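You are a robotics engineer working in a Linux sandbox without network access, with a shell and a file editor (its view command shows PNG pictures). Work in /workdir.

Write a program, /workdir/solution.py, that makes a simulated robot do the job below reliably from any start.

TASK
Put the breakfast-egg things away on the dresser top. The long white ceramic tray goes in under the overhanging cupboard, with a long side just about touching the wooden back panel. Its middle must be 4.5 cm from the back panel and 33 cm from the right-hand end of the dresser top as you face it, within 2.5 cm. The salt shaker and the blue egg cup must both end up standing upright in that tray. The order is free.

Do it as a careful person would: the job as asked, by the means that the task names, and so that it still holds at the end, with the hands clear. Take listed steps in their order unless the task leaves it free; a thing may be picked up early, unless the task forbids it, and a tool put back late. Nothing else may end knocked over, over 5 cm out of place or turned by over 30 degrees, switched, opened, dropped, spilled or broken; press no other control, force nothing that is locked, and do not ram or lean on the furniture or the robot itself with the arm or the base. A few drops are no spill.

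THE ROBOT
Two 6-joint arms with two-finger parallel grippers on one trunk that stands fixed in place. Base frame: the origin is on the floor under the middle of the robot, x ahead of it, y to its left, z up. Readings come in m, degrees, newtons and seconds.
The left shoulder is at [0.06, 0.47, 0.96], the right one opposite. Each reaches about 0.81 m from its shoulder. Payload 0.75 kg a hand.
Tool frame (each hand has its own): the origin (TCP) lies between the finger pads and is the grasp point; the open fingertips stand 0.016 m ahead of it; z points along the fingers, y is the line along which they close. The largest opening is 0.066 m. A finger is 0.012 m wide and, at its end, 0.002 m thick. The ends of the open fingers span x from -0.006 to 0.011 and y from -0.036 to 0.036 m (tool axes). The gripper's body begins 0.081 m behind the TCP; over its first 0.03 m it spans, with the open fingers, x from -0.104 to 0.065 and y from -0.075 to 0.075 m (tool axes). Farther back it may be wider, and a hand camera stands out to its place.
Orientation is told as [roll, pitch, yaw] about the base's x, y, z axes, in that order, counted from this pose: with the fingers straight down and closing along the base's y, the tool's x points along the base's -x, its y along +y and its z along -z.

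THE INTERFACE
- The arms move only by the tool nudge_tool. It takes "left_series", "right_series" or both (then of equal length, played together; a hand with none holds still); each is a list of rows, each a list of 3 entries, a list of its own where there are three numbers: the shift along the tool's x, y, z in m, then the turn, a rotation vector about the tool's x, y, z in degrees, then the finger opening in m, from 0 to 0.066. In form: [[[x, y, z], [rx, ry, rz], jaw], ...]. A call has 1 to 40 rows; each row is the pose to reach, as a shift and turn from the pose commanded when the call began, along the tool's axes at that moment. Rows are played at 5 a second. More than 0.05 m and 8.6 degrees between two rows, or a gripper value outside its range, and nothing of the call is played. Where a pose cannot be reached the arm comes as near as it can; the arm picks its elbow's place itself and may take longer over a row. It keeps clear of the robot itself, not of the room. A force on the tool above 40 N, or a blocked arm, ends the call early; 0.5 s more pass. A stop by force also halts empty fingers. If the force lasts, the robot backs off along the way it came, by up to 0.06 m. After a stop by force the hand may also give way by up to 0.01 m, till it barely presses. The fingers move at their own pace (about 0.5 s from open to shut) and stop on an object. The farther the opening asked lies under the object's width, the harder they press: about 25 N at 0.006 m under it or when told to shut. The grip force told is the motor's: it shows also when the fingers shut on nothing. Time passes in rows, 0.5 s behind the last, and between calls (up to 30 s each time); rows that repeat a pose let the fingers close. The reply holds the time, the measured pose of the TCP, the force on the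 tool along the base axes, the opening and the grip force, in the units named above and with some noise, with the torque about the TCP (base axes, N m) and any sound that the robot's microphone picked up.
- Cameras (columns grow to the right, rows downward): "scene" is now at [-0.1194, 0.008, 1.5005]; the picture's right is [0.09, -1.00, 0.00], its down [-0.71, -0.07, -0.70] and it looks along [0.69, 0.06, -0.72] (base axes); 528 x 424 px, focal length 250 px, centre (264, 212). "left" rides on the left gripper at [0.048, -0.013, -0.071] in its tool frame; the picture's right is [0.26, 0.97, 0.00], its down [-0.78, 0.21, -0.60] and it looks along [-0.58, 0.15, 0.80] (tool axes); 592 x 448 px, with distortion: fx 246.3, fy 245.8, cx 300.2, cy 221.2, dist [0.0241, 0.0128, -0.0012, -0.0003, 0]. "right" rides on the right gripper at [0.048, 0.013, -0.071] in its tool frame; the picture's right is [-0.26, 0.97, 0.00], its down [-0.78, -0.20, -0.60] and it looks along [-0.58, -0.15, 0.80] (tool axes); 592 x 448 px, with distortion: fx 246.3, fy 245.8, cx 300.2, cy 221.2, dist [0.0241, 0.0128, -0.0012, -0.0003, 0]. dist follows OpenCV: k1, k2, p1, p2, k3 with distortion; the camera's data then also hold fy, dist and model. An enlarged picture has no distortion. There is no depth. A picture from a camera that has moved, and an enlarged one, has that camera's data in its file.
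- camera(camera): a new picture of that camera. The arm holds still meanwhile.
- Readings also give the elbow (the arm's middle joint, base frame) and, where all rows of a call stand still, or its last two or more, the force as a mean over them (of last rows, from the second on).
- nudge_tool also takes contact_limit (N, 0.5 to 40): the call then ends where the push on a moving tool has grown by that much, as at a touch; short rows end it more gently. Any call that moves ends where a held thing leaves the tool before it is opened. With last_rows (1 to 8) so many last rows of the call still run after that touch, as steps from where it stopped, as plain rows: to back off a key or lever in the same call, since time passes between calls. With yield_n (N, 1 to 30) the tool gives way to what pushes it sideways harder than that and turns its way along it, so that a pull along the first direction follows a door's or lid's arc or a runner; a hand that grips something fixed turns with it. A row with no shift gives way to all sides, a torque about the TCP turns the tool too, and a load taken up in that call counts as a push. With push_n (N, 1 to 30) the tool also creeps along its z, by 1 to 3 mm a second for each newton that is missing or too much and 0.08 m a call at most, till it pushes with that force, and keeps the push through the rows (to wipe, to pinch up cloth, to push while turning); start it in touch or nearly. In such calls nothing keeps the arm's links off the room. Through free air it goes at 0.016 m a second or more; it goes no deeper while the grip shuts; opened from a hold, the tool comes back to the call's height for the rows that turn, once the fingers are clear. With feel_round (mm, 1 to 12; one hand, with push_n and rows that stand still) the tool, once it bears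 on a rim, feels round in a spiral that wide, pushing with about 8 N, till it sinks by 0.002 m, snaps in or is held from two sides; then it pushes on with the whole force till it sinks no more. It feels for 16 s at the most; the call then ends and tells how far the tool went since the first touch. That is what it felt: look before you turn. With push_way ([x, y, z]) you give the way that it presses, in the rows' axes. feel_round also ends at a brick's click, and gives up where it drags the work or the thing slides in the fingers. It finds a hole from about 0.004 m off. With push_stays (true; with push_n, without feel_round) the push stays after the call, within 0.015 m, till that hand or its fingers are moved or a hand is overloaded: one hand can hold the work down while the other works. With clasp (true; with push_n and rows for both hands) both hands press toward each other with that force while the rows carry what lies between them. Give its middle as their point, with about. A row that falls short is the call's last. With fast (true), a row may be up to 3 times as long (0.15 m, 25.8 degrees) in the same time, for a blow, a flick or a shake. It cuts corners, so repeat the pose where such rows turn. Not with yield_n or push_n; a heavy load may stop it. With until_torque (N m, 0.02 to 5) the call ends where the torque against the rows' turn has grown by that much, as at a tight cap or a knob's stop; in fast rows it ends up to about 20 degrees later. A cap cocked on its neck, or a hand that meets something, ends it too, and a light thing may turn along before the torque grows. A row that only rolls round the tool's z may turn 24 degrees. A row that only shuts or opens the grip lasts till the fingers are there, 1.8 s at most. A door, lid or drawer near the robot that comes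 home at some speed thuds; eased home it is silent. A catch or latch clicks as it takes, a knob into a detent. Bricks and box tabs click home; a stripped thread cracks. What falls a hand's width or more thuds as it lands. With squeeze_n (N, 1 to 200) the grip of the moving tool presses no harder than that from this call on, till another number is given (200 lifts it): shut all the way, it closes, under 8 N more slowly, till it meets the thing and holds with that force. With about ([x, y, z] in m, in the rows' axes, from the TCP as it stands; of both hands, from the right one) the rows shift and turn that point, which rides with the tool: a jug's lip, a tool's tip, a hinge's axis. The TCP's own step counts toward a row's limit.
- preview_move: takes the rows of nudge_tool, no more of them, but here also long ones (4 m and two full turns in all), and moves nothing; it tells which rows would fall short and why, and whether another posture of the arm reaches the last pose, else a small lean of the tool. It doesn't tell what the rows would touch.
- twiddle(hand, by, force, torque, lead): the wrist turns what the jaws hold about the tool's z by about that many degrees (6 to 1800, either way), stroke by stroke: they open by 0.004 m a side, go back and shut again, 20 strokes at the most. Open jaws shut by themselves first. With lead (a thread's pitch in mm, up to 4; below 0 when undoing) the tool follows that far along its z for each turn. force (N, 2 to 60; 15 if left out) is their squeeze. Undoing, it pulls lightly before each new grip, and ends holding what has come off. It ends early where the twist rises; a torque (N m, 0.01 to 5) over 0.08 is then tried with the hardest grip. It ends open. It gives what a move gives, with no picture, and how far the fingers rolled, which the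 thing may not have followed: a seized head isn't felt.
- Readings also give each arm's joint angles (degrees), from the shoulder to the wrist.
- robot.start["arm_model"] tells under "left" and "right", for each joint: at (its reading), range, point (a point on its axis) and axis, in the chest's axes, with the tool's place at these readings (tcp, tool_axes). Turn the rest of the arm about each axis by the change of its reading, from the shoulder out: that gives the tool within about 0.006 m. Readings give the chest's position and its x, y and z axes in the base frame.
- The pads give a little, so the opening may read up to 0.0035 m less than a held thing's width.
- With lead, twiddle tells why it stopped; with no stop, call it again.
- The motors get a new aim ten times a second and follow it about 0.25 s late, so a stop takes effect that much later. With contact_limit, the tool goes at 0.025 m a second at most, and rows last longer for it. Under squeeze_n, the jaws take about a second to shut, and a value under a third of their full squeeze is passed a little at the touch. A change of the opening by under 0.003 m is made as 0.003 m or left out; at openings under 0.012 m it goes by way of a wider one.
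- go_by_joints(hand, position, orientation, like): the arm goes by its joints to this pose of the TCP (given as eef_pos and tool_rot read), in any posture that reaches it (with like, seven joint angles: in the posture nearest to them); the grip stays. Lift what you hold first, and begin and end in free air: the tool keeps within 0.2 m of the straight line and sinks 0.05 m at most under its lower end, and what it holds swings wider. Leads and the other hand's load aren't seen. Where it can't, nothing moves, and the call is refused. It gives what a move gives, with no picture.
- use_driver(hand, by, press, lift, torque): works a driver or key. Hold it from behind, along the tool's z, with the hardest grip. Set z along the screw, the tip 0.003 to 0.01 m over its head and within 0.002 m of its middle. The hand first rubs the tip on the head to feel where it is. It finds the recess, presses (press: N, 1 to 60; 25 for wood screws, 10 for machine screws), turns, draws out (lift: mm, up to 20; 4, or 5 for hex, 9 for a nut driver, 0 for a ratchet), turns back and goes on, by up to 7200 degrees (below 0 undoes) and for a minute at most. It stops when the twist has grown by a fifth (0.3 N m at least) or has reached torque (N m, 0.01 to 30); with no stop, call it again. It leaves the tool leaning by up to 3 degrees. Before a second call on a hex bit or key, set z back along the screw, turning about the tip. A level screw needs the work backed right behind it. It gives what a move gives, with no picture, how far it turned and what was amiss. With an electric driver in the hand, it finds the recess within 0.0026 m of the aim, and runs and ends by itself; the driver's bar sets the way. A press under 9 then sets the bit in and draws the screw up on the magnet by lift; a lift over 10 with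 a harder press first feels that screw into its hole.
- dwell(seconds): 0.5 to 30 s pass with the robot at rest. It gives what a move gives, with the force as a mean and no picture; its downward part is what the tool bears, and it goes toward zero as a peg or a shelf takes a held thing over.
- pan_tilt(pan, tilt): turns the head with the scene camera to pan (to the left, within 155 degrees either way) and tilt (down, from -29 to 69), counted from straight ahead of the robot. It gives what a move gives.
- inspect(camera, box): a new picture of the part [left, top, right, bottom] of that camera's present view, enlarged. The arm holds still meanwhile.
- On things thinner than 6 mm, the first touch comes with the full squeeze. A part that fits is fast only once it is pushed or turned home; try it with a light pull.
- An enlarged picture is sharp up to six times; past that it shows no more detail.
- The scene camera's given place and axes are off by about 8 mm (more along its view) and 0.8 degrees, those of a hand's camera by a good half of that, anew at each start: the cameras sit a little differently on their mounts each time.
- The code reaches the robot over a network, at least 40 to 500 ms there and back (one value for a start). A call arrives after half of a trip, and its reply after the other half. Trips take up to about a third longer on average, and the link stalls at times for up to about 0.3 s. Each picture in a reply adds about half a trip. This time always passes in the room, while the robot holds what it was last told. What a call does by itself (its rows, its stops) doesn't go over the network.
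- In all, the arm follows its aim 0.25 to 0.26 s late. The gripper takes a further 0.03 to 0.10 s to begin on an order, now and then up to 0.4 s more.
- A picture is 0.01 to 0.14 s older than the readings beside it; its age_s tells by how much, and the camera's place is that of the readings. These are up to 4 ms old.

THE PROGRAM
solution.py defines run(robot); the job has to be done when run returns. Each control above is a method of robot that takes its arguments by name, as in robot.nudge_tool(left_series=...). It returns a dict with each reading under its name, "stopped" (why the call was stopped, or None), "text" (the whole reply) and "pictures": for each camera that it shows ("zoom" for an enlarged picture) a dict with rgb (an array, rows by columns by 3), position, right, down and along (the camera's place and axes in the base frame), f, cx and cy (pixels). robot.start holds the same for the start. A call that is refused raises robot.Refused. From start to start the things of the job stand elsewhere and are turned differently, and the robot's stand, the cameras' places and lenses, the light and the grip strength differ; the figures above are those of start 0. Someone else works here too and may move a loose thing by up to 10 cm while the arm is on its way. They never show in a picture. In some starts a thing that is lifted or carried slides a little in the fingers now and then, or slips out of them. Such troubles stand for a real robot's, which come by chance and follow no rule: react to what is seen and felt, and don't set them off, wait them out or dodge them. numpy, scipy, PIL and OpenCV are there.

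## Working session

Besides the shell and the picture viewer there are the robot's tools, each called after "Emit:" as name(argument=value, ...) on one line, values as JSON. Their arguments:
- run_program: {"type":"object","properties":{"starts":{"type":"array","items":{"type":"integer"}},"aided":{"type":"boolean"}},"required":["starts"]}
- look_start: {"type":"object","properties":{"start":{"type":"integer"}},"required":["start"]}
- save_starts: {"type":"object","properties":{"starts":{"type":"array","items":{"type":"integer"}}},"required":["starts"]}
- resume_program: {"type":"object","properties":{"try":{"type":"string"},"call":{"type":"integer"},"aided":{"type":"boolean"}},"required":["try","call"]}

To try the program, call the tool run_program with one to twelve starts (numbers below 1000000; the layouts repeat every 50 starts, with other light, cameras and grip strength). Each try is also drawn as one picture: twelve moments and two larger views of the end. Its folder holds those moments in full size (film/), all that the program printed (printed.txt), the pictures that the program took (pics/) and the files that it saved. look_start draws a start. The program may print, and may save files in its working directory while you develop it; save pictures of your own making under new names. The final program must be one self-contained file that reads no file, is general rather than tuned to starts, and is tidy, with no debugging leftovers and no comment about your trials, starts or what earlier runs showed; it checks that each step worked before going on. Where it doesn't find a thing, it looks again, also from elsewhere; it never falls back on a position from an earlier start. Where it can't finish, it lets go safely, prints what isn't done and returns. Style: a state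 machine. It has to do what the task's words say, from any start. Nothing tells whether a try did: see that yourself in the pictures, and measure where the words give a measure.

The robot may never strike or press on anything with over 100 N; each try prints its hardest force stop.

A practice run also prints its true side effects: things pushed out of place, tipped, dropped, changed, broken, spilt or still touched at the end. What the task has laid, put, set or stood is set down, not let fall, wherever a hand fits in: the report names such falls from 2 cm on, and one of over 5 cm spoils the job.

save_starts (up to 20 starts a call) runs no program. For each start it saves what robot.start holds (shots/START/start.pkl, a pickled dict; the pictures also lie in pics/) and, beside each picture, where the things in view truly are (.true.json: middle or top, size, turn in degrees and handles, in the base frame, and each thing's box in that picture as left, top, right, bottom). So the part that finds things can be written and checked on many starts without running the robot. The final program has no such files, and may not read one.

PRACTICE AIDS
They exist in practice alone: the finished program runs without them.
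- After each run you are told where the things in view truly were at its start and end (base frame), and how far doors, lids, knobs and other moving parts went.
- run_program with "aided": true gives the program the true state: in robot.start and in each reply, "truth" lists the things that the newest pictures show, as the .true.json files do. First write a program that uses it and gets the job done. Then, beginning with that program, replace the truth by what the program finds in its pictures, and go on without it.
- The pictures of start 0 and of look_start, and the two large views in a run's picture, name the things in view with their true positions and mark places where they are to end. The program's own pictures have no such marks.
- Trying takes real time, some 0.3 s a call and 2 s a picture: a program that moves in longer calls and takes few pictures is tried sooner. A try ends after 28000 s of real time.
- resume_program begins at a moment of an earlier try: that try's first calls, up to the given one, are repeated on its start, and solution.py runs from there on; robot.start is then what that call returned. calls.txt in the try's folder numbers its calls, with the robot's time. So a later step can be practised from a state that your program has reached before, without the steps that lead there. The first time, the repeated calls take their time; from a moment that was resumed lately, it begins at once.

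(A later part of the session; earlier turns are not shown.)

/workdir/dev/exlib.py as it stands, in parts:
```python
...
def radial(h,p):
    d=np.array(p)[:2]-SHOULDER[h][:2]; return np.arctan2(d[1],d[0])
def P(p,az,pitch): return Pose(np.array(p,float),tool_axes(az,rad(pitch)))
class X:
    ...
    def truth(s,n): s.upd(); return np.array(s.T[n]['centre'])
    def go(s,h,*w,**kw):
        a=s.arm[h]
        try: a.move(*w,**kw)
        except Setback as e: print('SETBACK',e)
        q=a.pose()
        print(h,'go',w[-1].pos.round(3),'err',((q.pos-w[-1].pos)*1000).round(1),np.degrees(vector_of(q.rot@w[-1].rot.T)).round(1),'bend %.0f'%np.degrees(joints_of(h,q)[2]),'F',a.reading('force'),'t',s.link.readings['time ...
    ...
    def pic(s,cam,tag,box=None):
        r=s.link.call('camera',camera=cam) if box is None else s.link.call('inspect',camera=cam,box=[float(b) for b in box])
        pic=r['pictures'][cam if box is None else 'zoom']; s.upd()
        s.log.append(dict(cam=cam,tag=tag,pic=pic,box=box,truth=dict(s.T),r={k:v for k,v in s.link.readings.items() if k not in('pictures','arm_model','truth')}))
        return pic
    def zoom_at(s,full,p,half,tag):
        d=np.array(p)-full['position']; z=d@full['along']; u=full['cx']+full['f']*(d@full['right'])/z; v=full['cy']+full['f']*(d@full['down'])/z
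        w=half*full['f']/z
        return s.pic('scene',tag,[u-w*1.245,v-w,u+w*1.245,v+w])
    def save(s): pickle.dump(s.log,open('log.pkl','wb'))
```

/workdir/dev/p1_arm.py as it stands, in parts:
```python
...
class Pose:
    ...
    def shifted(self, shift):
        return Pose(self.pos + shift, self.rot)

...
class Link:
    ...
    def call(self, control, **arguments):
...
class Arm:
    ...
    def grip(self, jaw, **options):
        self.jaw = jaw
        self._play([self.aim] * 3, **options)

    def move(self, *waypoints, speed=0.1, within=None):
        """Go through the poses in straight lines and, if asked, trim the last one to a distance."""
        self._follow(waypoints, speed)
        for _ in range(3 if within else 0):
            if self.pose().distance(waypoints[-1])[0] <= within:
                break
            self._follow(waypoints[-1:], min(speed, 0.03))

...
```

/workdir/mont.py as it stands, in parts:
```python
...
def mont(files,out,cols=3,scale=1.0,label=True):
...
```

```bash
cd /workdir && cat dev/exlib.py dev/ex5.py && cat mont.py
```

```text
import pickle
rad=np.radians
def radial(h,p):
    d=np.array(p)[:2]-SHOULDER[h][:2]; return np.arctan2(d[1],d[0])
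def P(p,az,pitch): return Pose(np.array(p,float),tool_axes(az,rad(pitch)))
class X:
    def __init__(s,robot):
        s.robot=robot; s.link=Link(robot); s.arm={h:Arm(s.link,h) for h in SHOULDER}; s.log=[]; s.T={}
        s.upd()
        for a in s.arm.values(): a.take_over()
    def upd(s):
        for t in s.link.readings.get('truth',[]): s.T[t['name']]=t
    def truth(s,n): s.upd(); return np.array(s.T[n]['centre'])
    def go(s,h,*w,**kw):
        a=s.arm[h]
        try: a.move(*w,**kw)
        except Setback as e: print('SETBACK',e)
        q=a.pose()
        print(h,'go',w[-1].pos.round(3),'err',((q.pos-w[-1].pos)*1000).round(1),np.degrees(vector_of(q.rot@w[-1].rot.T)).round(1),'bend %.0f'%np.degrees(joints_of(h,q)[2]),'F',a.reading('force'),'t',s.link.readings['time_s'])
    def grip(s,h,j,**kw):
        a=s.arm[h]
        try: a.grip(j,**kw)
        except Setback as e: print('SETBACK',e)
        print(h,'grip',j,a.gap(),a.reading('grasp_force'))
    def pic(s,cam,tag,box=None):
        r=s.link.call('camera',camera=cam) if box is None else s.link.call('inspect',camera=cam,box=[float(b) for b in box])
        pic=r['pictures'][cam if box is None else 'zoom']; s.upd()
        s.log.append(dict(cam=cam,tag=tag,pic=pic,box=box,truth=dict(s.T),r={k:v for k,v in s.link.readings.items() if k not in('pictures','arm_model','truth')}))
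        return pic
    def zoom_at(s,full,p,half,tag):
        d=np.array(p)-full['position']; z=d@full['along']; u=full['cx']+full['f']*(d@full['right'])/z; v=full['cy']+full['f']*(d@full['down'])/z
        w=half*full['f']/z
        return s.pic('scene',tag,[u-w*1.245,v-w,u+w*1.245,v+w])
    def save(s): pickle.dump(s.log,open('log.pkl','wb'))
def run(robot):
    x=X(robot); TR='boiled potato dish'
    T=x.truth(TR); mode='pinch' if T[0]>0.38 else 'push'
    x.go('left',P([0.26,0.55,1.08],0,80),speed=0.2); x.go('right',P([0.26,-0.45,1.08],0,80),speed=0.2)
    x.link.call('pan_tilt',pan=4,tilt=38)
    full=x.pic('scene','full'); x.zoom_at(full,[0.53,0.1,0.92],0.36,'survey')
    x.pic('left','finger'); x.pic('right','finger')
    def show(n): t=x.T[n]; print('   ',n,t['centre'],t['yaw'],t['tilt'])
    x.go('right',P([0.3,-0.3,1.08],0.5,60),speed=0.2)
    for n,zz,nm,s in (('salt shaker',0.948,'salt',0.042),('egg cup',0.930,'cup',-0.048)):
        def G(): O=x.truth(n); return P([O[0],O[1],zz],radial('right',O),52)
        back=-G().rot[:,2]
        x.go('right',G().shifted(back*0.13)); x.pic('right',nm)
        for k in range(3):
            g=G(); x.go('right',g.shifted(back*0.07),speed=0.08,within=0.002); x.pic('right',nm)
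            if g.distance(G())[0]<0.005: break
            print('moved'); show(n)
        x.go('right',g,speed=0.05,within=0.002); x.pic('right',nm)
        x.grip('right',0.0,squeeze_n=20); x.pic('right',nm+'held')
        x.go('right',g.shifted(UP*0.04),speed=0.05); x.pic('right',nm+'held'); show(n)
        T=x.truth(TR); slot=T+[0,s,0]; D=P([slot[0],slot[1],zz+0.007],radial('right',slot)*0.9,52)
        x.go('right',D.shifted(UP*0.035-heading(radial('right',slot))*0.07),speed=0.08); x.pic('right',nm+'near')
        x.go('right',D.shifted(UP*0.035),speed=0.05,within=0.002); x.pic('right',nm+'over'); show(n)
        D=P([slot[0],slot[1],zz+0.007],radial('right',slot)*0.9,52); dz=x.T[n]['centre'][2]-x.T[n]['size'][2]/2-0.895
        D=x.arm['right'].pose().shifted(-UP*dz)
        x.go('right',D,speed=0.03); x.pic('right',nm+'down'); show(n)
        x.grip('right',0.06)
        x.go('right',D.shifted(-D.rot[:,2]*0.08),speed=0.05); x.pic('right',nm+'left'); show(n)
        x.grip('right',0.066)
        x.go('right',P([0.33,-0.12,1.06],0.7,55),speed=0.15)
    x.go('right',P([0.26,-0.45,1.08],0,80),speed=0.2)
    x.zoom_at(full,[0.53,0.1,0.92],0.36,'survey')
    T=x.truth(TR); gy=x.T['dresser top']['top'][1]-0.3
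    def st(): x.pic('left','drag'); show(TR); print('    tcp',x.arm['left'].pose().pos, x.arm['left'].gap())
    if mode=='pinch':
        g=P([T[0]-0.012,T[1]+0.097,0.918],0,45)
        x.grip('left',0.032)
        x.go('left',g.shifted([-0.04,0,0.12]),speed=0.2); x.pic('left','tray')
        x.go('left',g.shifted([-0.03,0,0.045]),within=0.002); x.pic('left','tray'); show(TR)
        x.go('left',g,speed=0.04,within=0.002); st()
        x.grip('left',0.0,squeeze_n=200); st()
        g=g.shifted([0,gy-T[1],0]); x.go('left',g,speed=0.05); st()
        for k in range(4):
            g=g.shifted([(0.715-T[0])/4,0,0]); x.go('left',g,speed=0.05); st()
        x.zoom_at(full,[0.53,0.1,0.92],0.36,'surveyarm')
        x.grip('left',0.03); st()
        x.go('left',g.shifted([-0.03,0,0.06]),speed=0.05); st()
    else:
        g=P([T[0]-0.0425-0.016-0.02,T[1],0.914],0,42)
        x.go('left',g.shifted([-0.02,0.05,0.14]),speed=0.2); x.pic('left','tray')
        x.go('left',g.shifted([-0.02,0,0.05]),within=0.002); x.pic('left','tray')
        x.go('left',g,speed=0.04,within=0.002); st()
        for k in range(6):
            g=g.shifted([(0.72-T[0]+0.02)/6,0,0]); x.go('left',g,speed=0.05); st()
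        x.zoom_at(full,[0.53,0.1,0.92],0.36,'surveyarm')
        x.go('left',g.shifted([-0.06,0,0.04]),speed=0.05); st()
    x.go('left',P([0.45,0.22,1.08],0,55),speed=0.15); x.go('left',P([0.26,0.55,1.08],0,80),speed=0.2)
    x.zoom_at(full,[0.53,0.1,0.92],0.36,'survey'); x.zoom_at(full,x.truth(TR)+[0,0,0.03],0.11,'end')
    x.save()
import sys,numpy as np
from PIL import Image,ImageDraw
def mont(files,out,cols=3,scale=1.0,label=True):
    ims=[Image.open(f).convert('RGB') if isinstance(f,str) else Image.fromarray(f) for f in files]
    w=int(max(i.width for i in ims)*scale);h=int(max(i.height for i in ims)*scale)
    rows=(len(ims)+cols-1)//cols
    M=Image.new('RGB',(w*min(cols,len(ims)),h*rows))
    for k,i in enumerate(ims):
        i=i.resize((int(i.width*scale),int(i.height*scale)),Image.LANCZOS)
        if label and isinstance(files[k],str): ImageDraw.Draw(i).text((3,3),'/'.join(files[k].split('/')[-3:]),fill=(0,255,0))
        M.paste(i,((k%cols)*w,(k//cols)*h))
    M.save(out)
if __name__=='__main__':
    mont(sys.argv[4:],sys.argv[1],int(sys.argv[2]),float(sys.argv[3]))
```

```bash
cd /workdir && python3 - <<'E'
import pickle,numpy as np
from mont import mont
L=pickle.load(open('runs/007_start3/log.pkl','rb'))
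for i,e in enumerate(L): print(i,e['cam'],e['tag'],e['pic']['rgb'].shape,{k:v for k,v in e['pic'].items() if k in('f','fy','cx','cy')})
print(L[2]['pic'].keys())
print(L[2]['truth'])
mont([L[i]['pic']['rgb'] for i in (0,1,2,4,5,6)],'m.png',3,1.0)
E
```

```text
0 scene full (424, 528, 3) {'f': 212.2, 'cx': 264.0, 'cy': 212.0}
1 scene survey (424, 528, 3) {'f': 515.7, 'cx': 291.8, 'cy': 171.8}
2 left finger (448, 592, 3) {'f': 246.3, 'cx': 300.2, 'cy': 221.2, 'fy': 245.8}
3 right finger (448, 592, 3) {'f': 246.3, 'cx': 300.2, 'cy': 221.2, 'fy': 245.8}
4 right salt (448, 592, 3) {'f': 246.3, 'cx': 300.2, 'cy': 221.2, 'fy': 245.8}
5 right salt (448, 592, 3) {'f': 246.3, 'cx': 300.2, 'cy': 221.2, 'fy': 245.8}
6 right salt (448, 592, 3) {'f': 246.3, 'cx': 300.2, 'cy': 221.2, 'fy': 245.8}
7 right saltheld (448, 592, 3) {'f': 246.3, 'cx': 300.2, 'cy': 221.2, 'fy': 245.8}
8 right saltheld (448, 592, 3) {'f': 246.3, 'cx': 300.2, 'cy': 221.2, 'fy': 245.8}
9 right saltnear (448, 592, 3) {'f': 246.3, 'cx': 300.2, 'cy': 221.2, 'fy': 245.8}
10 right saltover (448, 592, 3) {'f': 246.3, 'cx': 300.2, 'cy': 221.2, 'fy': 245.8}
11 right saltdown (448, 592, 3) {'f': 246.3, 'cx': 300.2, 'cy': 221.2, 'fy': 245.8}
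12 right saltleft (448, 592, 3) {'f': 246.3, 'cx': 300.2, 'cy': 221.2, 'fy': 245.8}
13 right cup (448, 592, 3) {'f': 246.3, 'cx': 300.2, 'cy': 221.2, 'fy': 245.8}
14 right cup (448, 592, 3) {'f': 246.3, 'cx': 300.2, 'cy': 221.2, 'fy': 245.8}
15 right cup (448, 592, 3) {'f': 246.3, 'cx': 300.2, 'cy': 221.2, 'fy': 245.8}
16 right cupheld (448, 592, 3) {'f': 246.3, 'cx': 300.2, 'cy': 221.2, 'fy': 245.8}
17 right cupheld (448, 592, 3) {'f': 246.3, 'cx': 300.2, 'cy': 221.2, 'fy': 245.8}
18 right cupnear (448, 592, 3) {'f': 246.3, 'cx': 300.2, 'cy': 221.2, 'fy': 245.8}
19 right cupover (448, 592, 3) {'f': 246.3, 'cx': 300.2, 'cy': 221.2, 'fy': 245.8}
20 right cupdown (448, 592, 3) {'f': 246.3, 'cx': 300.2, 'cy': 221.2, 'fy': 245.8}
21 right cupleft (448, 592, 3) {'f': 246.3, 'cx': 300.2, 'cy': 221.2, 'fy': 245.8}
22 scene survey (424, 528, 3) {'f': 515.7, 'cx': 291.8, 'cy': 171.8}
23 left tray (448, 592, 3) {'f': 246.3, 'cx': 300.2, 'cy': 221.2, 'fy': 245.8}
24 left tray (448, 592, 3) {'f': 246.3, 'cx': 300.2, 'cy': 221.2, 'fy': 245.8}
25 left drag (448, 592, 3) {'f': 246.3, 'cx': 300.2, 'cy': 221.2, 'fy': 245.8}
26 left drag (448, 592, 3) {'f': 246.3, 'cx': 300.2, 'cy': 221.2, 'fy': 245.8}
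27 left drag (448, 592, 3) {'f': 246.3, 'cx': 300.2, 'cy': 221.2, 'fy': 245.8}
28 left drag (448, 592, 3) {'f': 246.3, 'cx': 300.2, 'cy': 221.2, 'fy': 245.8}
29 left drag (448, 592, 3) {'f': 246.3, 'cx': 300.2, 'cy': 221.2, 'fy': 245.8}
30 left drag (448, 592, 3) {'f': 246.3, 'cx': 300.2, 'cy': 221.2, 'fy': 245.8}
31 left drag (448, 592, 3) {'f': 246.3, 'cx': 300.2, 'cy': 221.2, 'fy': 245.8}
32 scene surveyarm (424, 528, 3) {'f': 515.7, 'cx': 291.8, 'cy': 171.8}
33 left drag (448, 592, 3) {'f': 246.3, 'cx': 300.2, 'cy': 221.2, 'fy': 245.8}
34 left drag (448, 592, 3) {'f': 246.3, 'cx': 300.2, 'cy': 221.2, 'fy': 245.8}
35 scene survey (424, 528, 3) {'f': 515.7, 'cx': 291.8, 'cy': 171.8}
36 scene end (424, 528, 3) {'f': 1945.6, 'cx': 313.5, 'cy': 311.0}
dict_keys(['position', 'right', 'down', 'along', 'f', 'cx', 'cy', 'fy', 'dist', 'model', 'age_s', 'rgb'])
{'boiled potato dish': {'name': 'boiled potato dish', 'centre': [0.398, 0.033, 0.902], 'size': [0.085, 0.2, 0.025], 'yaw': 0.0, 'tilt': 0, 'foot_top_z': [0.89, 0.915]}, 'dresser top': {'name': 'dresser top', 'top': [0.536, 0.4, 0.89], 'size': [1.1, 0.36], 'yaw': -90.0}, 'salt shaker': {'name': 'salt shaker', 'centre': [0.402, -0.152, 0.934], 'size': [0.042, 0.042, 0.088], 'yaw': -1.0, 'tilt': 0, 'foot_top_z': [0.89, 0.978]}, 'egg cup': {'name': 'egg cup', 'centre': [0.569, -0.112, 0.916], 'size': [0.046, 0.046, 0.052], 'yaw': -138.0, 'tilt': 0, 'foot_top_z': [0.89, 0.942]}, 'right dresser drawer': {'name': 'right dresser drawer', 'centre': [0.476, 0.1, 0.774], 'handles': [[0.322, 0.1, 0.79]], 'moves': 'slides', 'axis': [-1.0, 0.0, 0.0], 'now': 0.0, 'shut_open': [0.0, 0.272]}, 'wine glass': {'name': 'wine glass', 'centre': [0.601, 0.242, 1.334], 'size': [0.062, 0.062, 0.137], 'yaw': -104.0, 'tilt': 0, 'foot_top_z': [1.266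, 1.403]}, 'green coffee cup': {'name': 'green coffee cup', 'centre': [0.592, 0.56, 1.292], 'size': [0.093, 0.055, 0.052], 'yaw': -91.0, 'tilt': 0, 'foot_top_z': [1.266, 1.318], 'handles': [[0.591, 0.521, 1.296]]}, 'pasta caddy lid': {'name': 'pasta caddy lid', 'centre': [0.647, 0.522, 1.015], 'handles': [[0.586, 0.522, 1.015]], 'moves': 'turns', 'axis': [0.0, 1.0, 0.0], 'pivot': [0.702, 0.522, 1.013], 'now': -0.0, 'shut_open': [0.0, 100.0]}, 'left dresser drawer': {'name': 'left dresser drawer', 'centre': [0.476, 0.7, 0.774], 'handles': [[0.322, 0.7, 0.79]], 'moves': 'slides', 'axis': [-1.0, 0.0, 0.0], 'now': 0.0, 'shut_open': [0.0, 0.272]}, 'sugar caddy lid': {'name': 'sugar caddy lid', 'centre': [0.648, 0.672, 0.995], 'handles': [[0.579, 0.672, 0.995]], 'moves': 'turns', 'axis': [0.0, 1.0, 0.0], 'pivot': [0.71, 0.672, 0.993], 'now': -0.0, 'shut_open': [0.0, 100.0]}, 'pasta caddy': {'name': 'pasta caddy', 'centre': [0.65, 0.522, 0.95], 'size': [0.1, 0.1, 0.12], 'yaw': -90.0, 'tilt': 0, 'foot_top_z': [0.89, 1.01]}, 'sugar caddy': {'name': 'sugar caddy', 'centre': [0.65, 0.672, 0.94], 'size': [0.115, 0.115, 0.1], 'yaw': -90.0, 'tilt': 0, 'foot_top_z': [0.89, 0.99]}, 'tea caddy lid': {'name': 'tea caddy lid', 'centre': [0.647, 0.372, 0.995], 'handles': [[0.594, 0.372, 0.995]], 'moves': 'turns', 'axis': [0.0, 1.0, 0.0], 'pivot': [0.695, 0.372, 0.993], 'now': -0.0, 'shut_open': [0.0, 100.0]}, 'saucer': {'name': 'saucer', 'centre': [0.634, 0.699, 1.288], 'size': [0.136, 0.136, 0.017], 'yaw': -93.0, 'tilt': 0, 'foot_top_z': [1.28, 1.297]}}
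```

View /workdir/m.png

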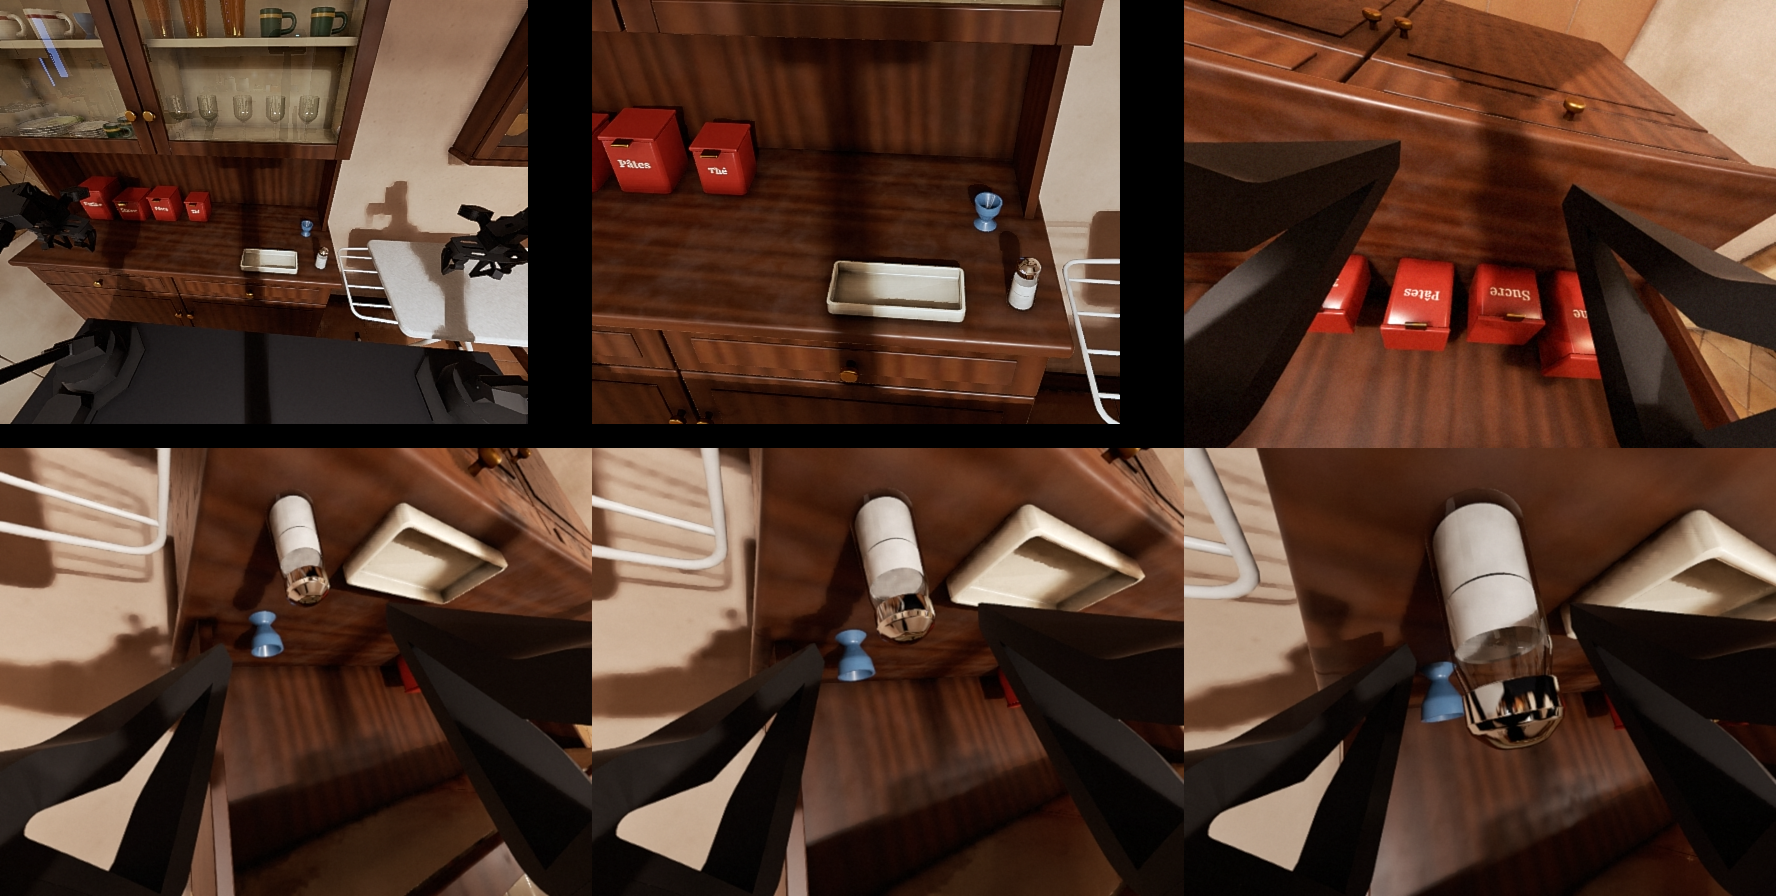

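```bash
cd /workdir && python3 - <<'E'
import pickle,numpy as np
from mont import mont
L=pickle.load(open('runs/007_start3/log.pkl','rb'))
mont([L[i]['pic']['rgb'] for i in (7,9,10,11,14,15,16,19,20,23,24,26,31,32,35,36)],'m.png',4,0.8)
E
```

```text
(no output)
```

View /workdir/m.png

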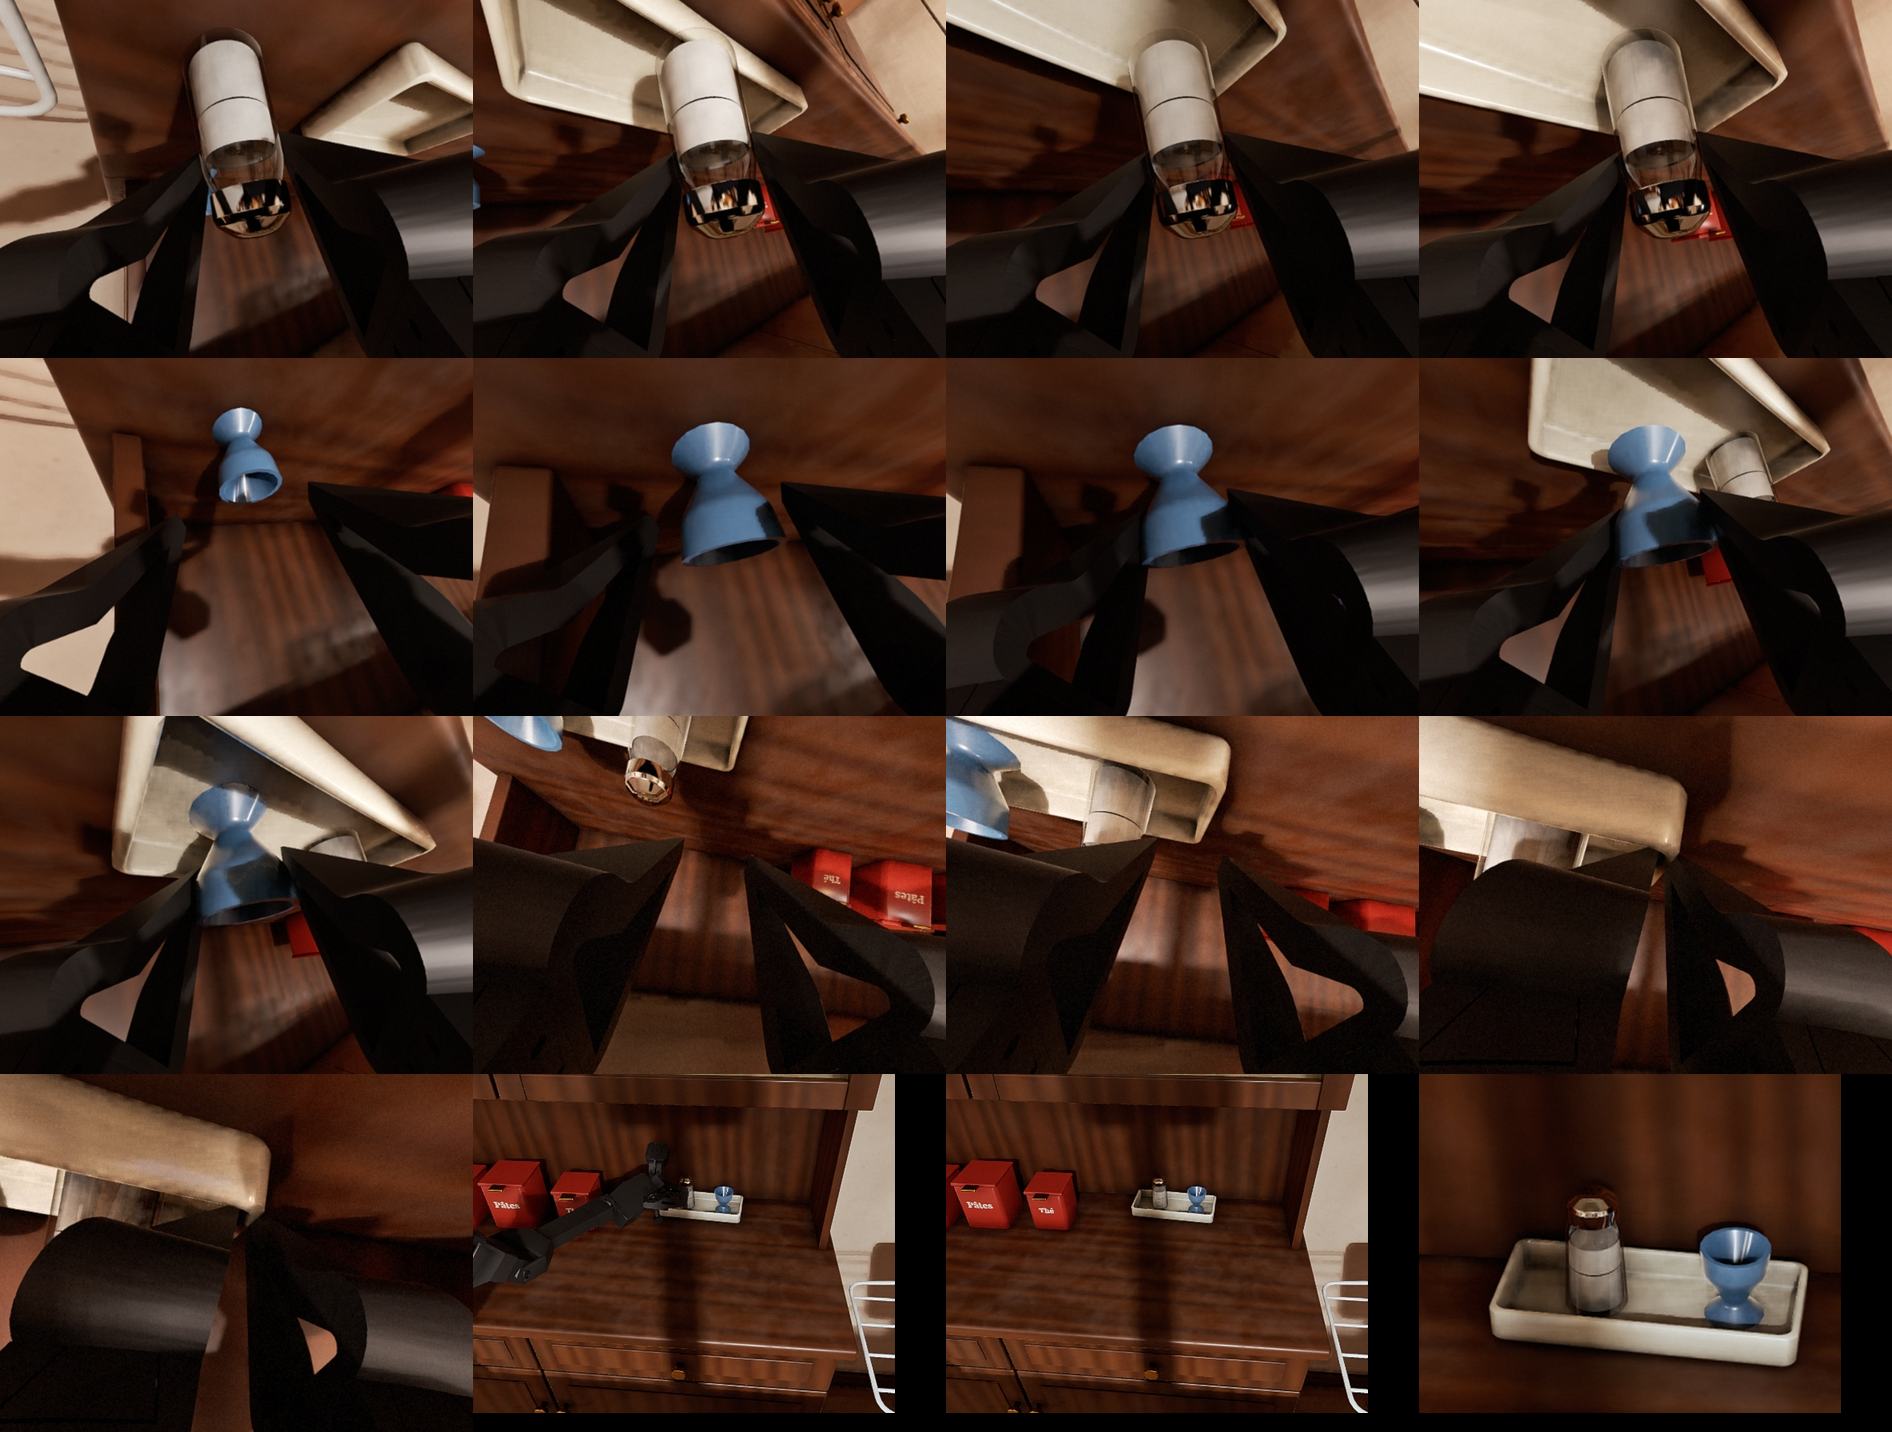

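```bash
cd /workdir && cat > dev/ex6.py <<'E'
def run(robot):
    x=X(robot); TR='boiled potato dish'
    x.go=lambda h,*w,**k: x.arm[h].move(*w,**k)
    x.go('left',P([0.26,0.55,1.08],0,80),speed=0.25); x.go('right',P([0.26,-0.45,1.08],0,80),speed=0.25)
    x.link.call('pan_tilt',pan=4,tilt=38)
    full=x.pic('scene','full'); x.zoom_at(full,[0.53,0.1,0.92],0.36,'survey')
    for n,t,h in ((TR,'ztray',0.12),('salt shaker','zsalt',0.07),('egg cup','zcup',0.07)): x.zoom_at(full,x.truth(n),h,t)
    gy=x.T['dresser top']['top'][1]-0.3
    x.zoom_at(full,[0.72,gy-0.12,0.9],0.2,'zback')
    for h in ('left','right'):
        x.pic(h,'finger'); x.grip(h,0.03); x.pic(h,'finger'); x.grip(h,0.066)
    for n,zz,nm in (('salt shaker',0.945,'salt'),('egg cup',0.93,'cup')):
        O=x.truth(n); h='right' if O[1]<0.0 else 'left'
        g=P([O[0],O[1],zz],radial(h,O),48); back=-g.rot[:,2]
        try:
            x.go(h,g.shifted(back*0.15),speed=0.2); x.pic(h,nm); x.go(h,g.shifted(back*0.09),speed=0.1); x.pic(h,nm)
            x.go(h,g.shifted(back*0.16),speed=0.15)
            x.go(h,P([0.26,0.55 if h=='left' else -0.45,1.08],0,80),speed=0.25)
        except Setback as e: print(e)
    T=x.truth(TR); g=P([T[0]-0.015,T[1]+0.097,0.918],0,45); back=-g.rot[:,2]
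    x.grip('left',0.032)
    try:
        x.go('left',g.shifted(back*0.15),speed=0.2); x.pic('left','tray'); x.go('left',g.shifted(back*0.07)); x.pic('left','tray')
    except Setback as e: print(e)
    x.save()
E
cat dev/p0_head.py dev/p1_arm.py dev/exlib.py dev/ex6.py > solution.py
```

```text
(no output)
```

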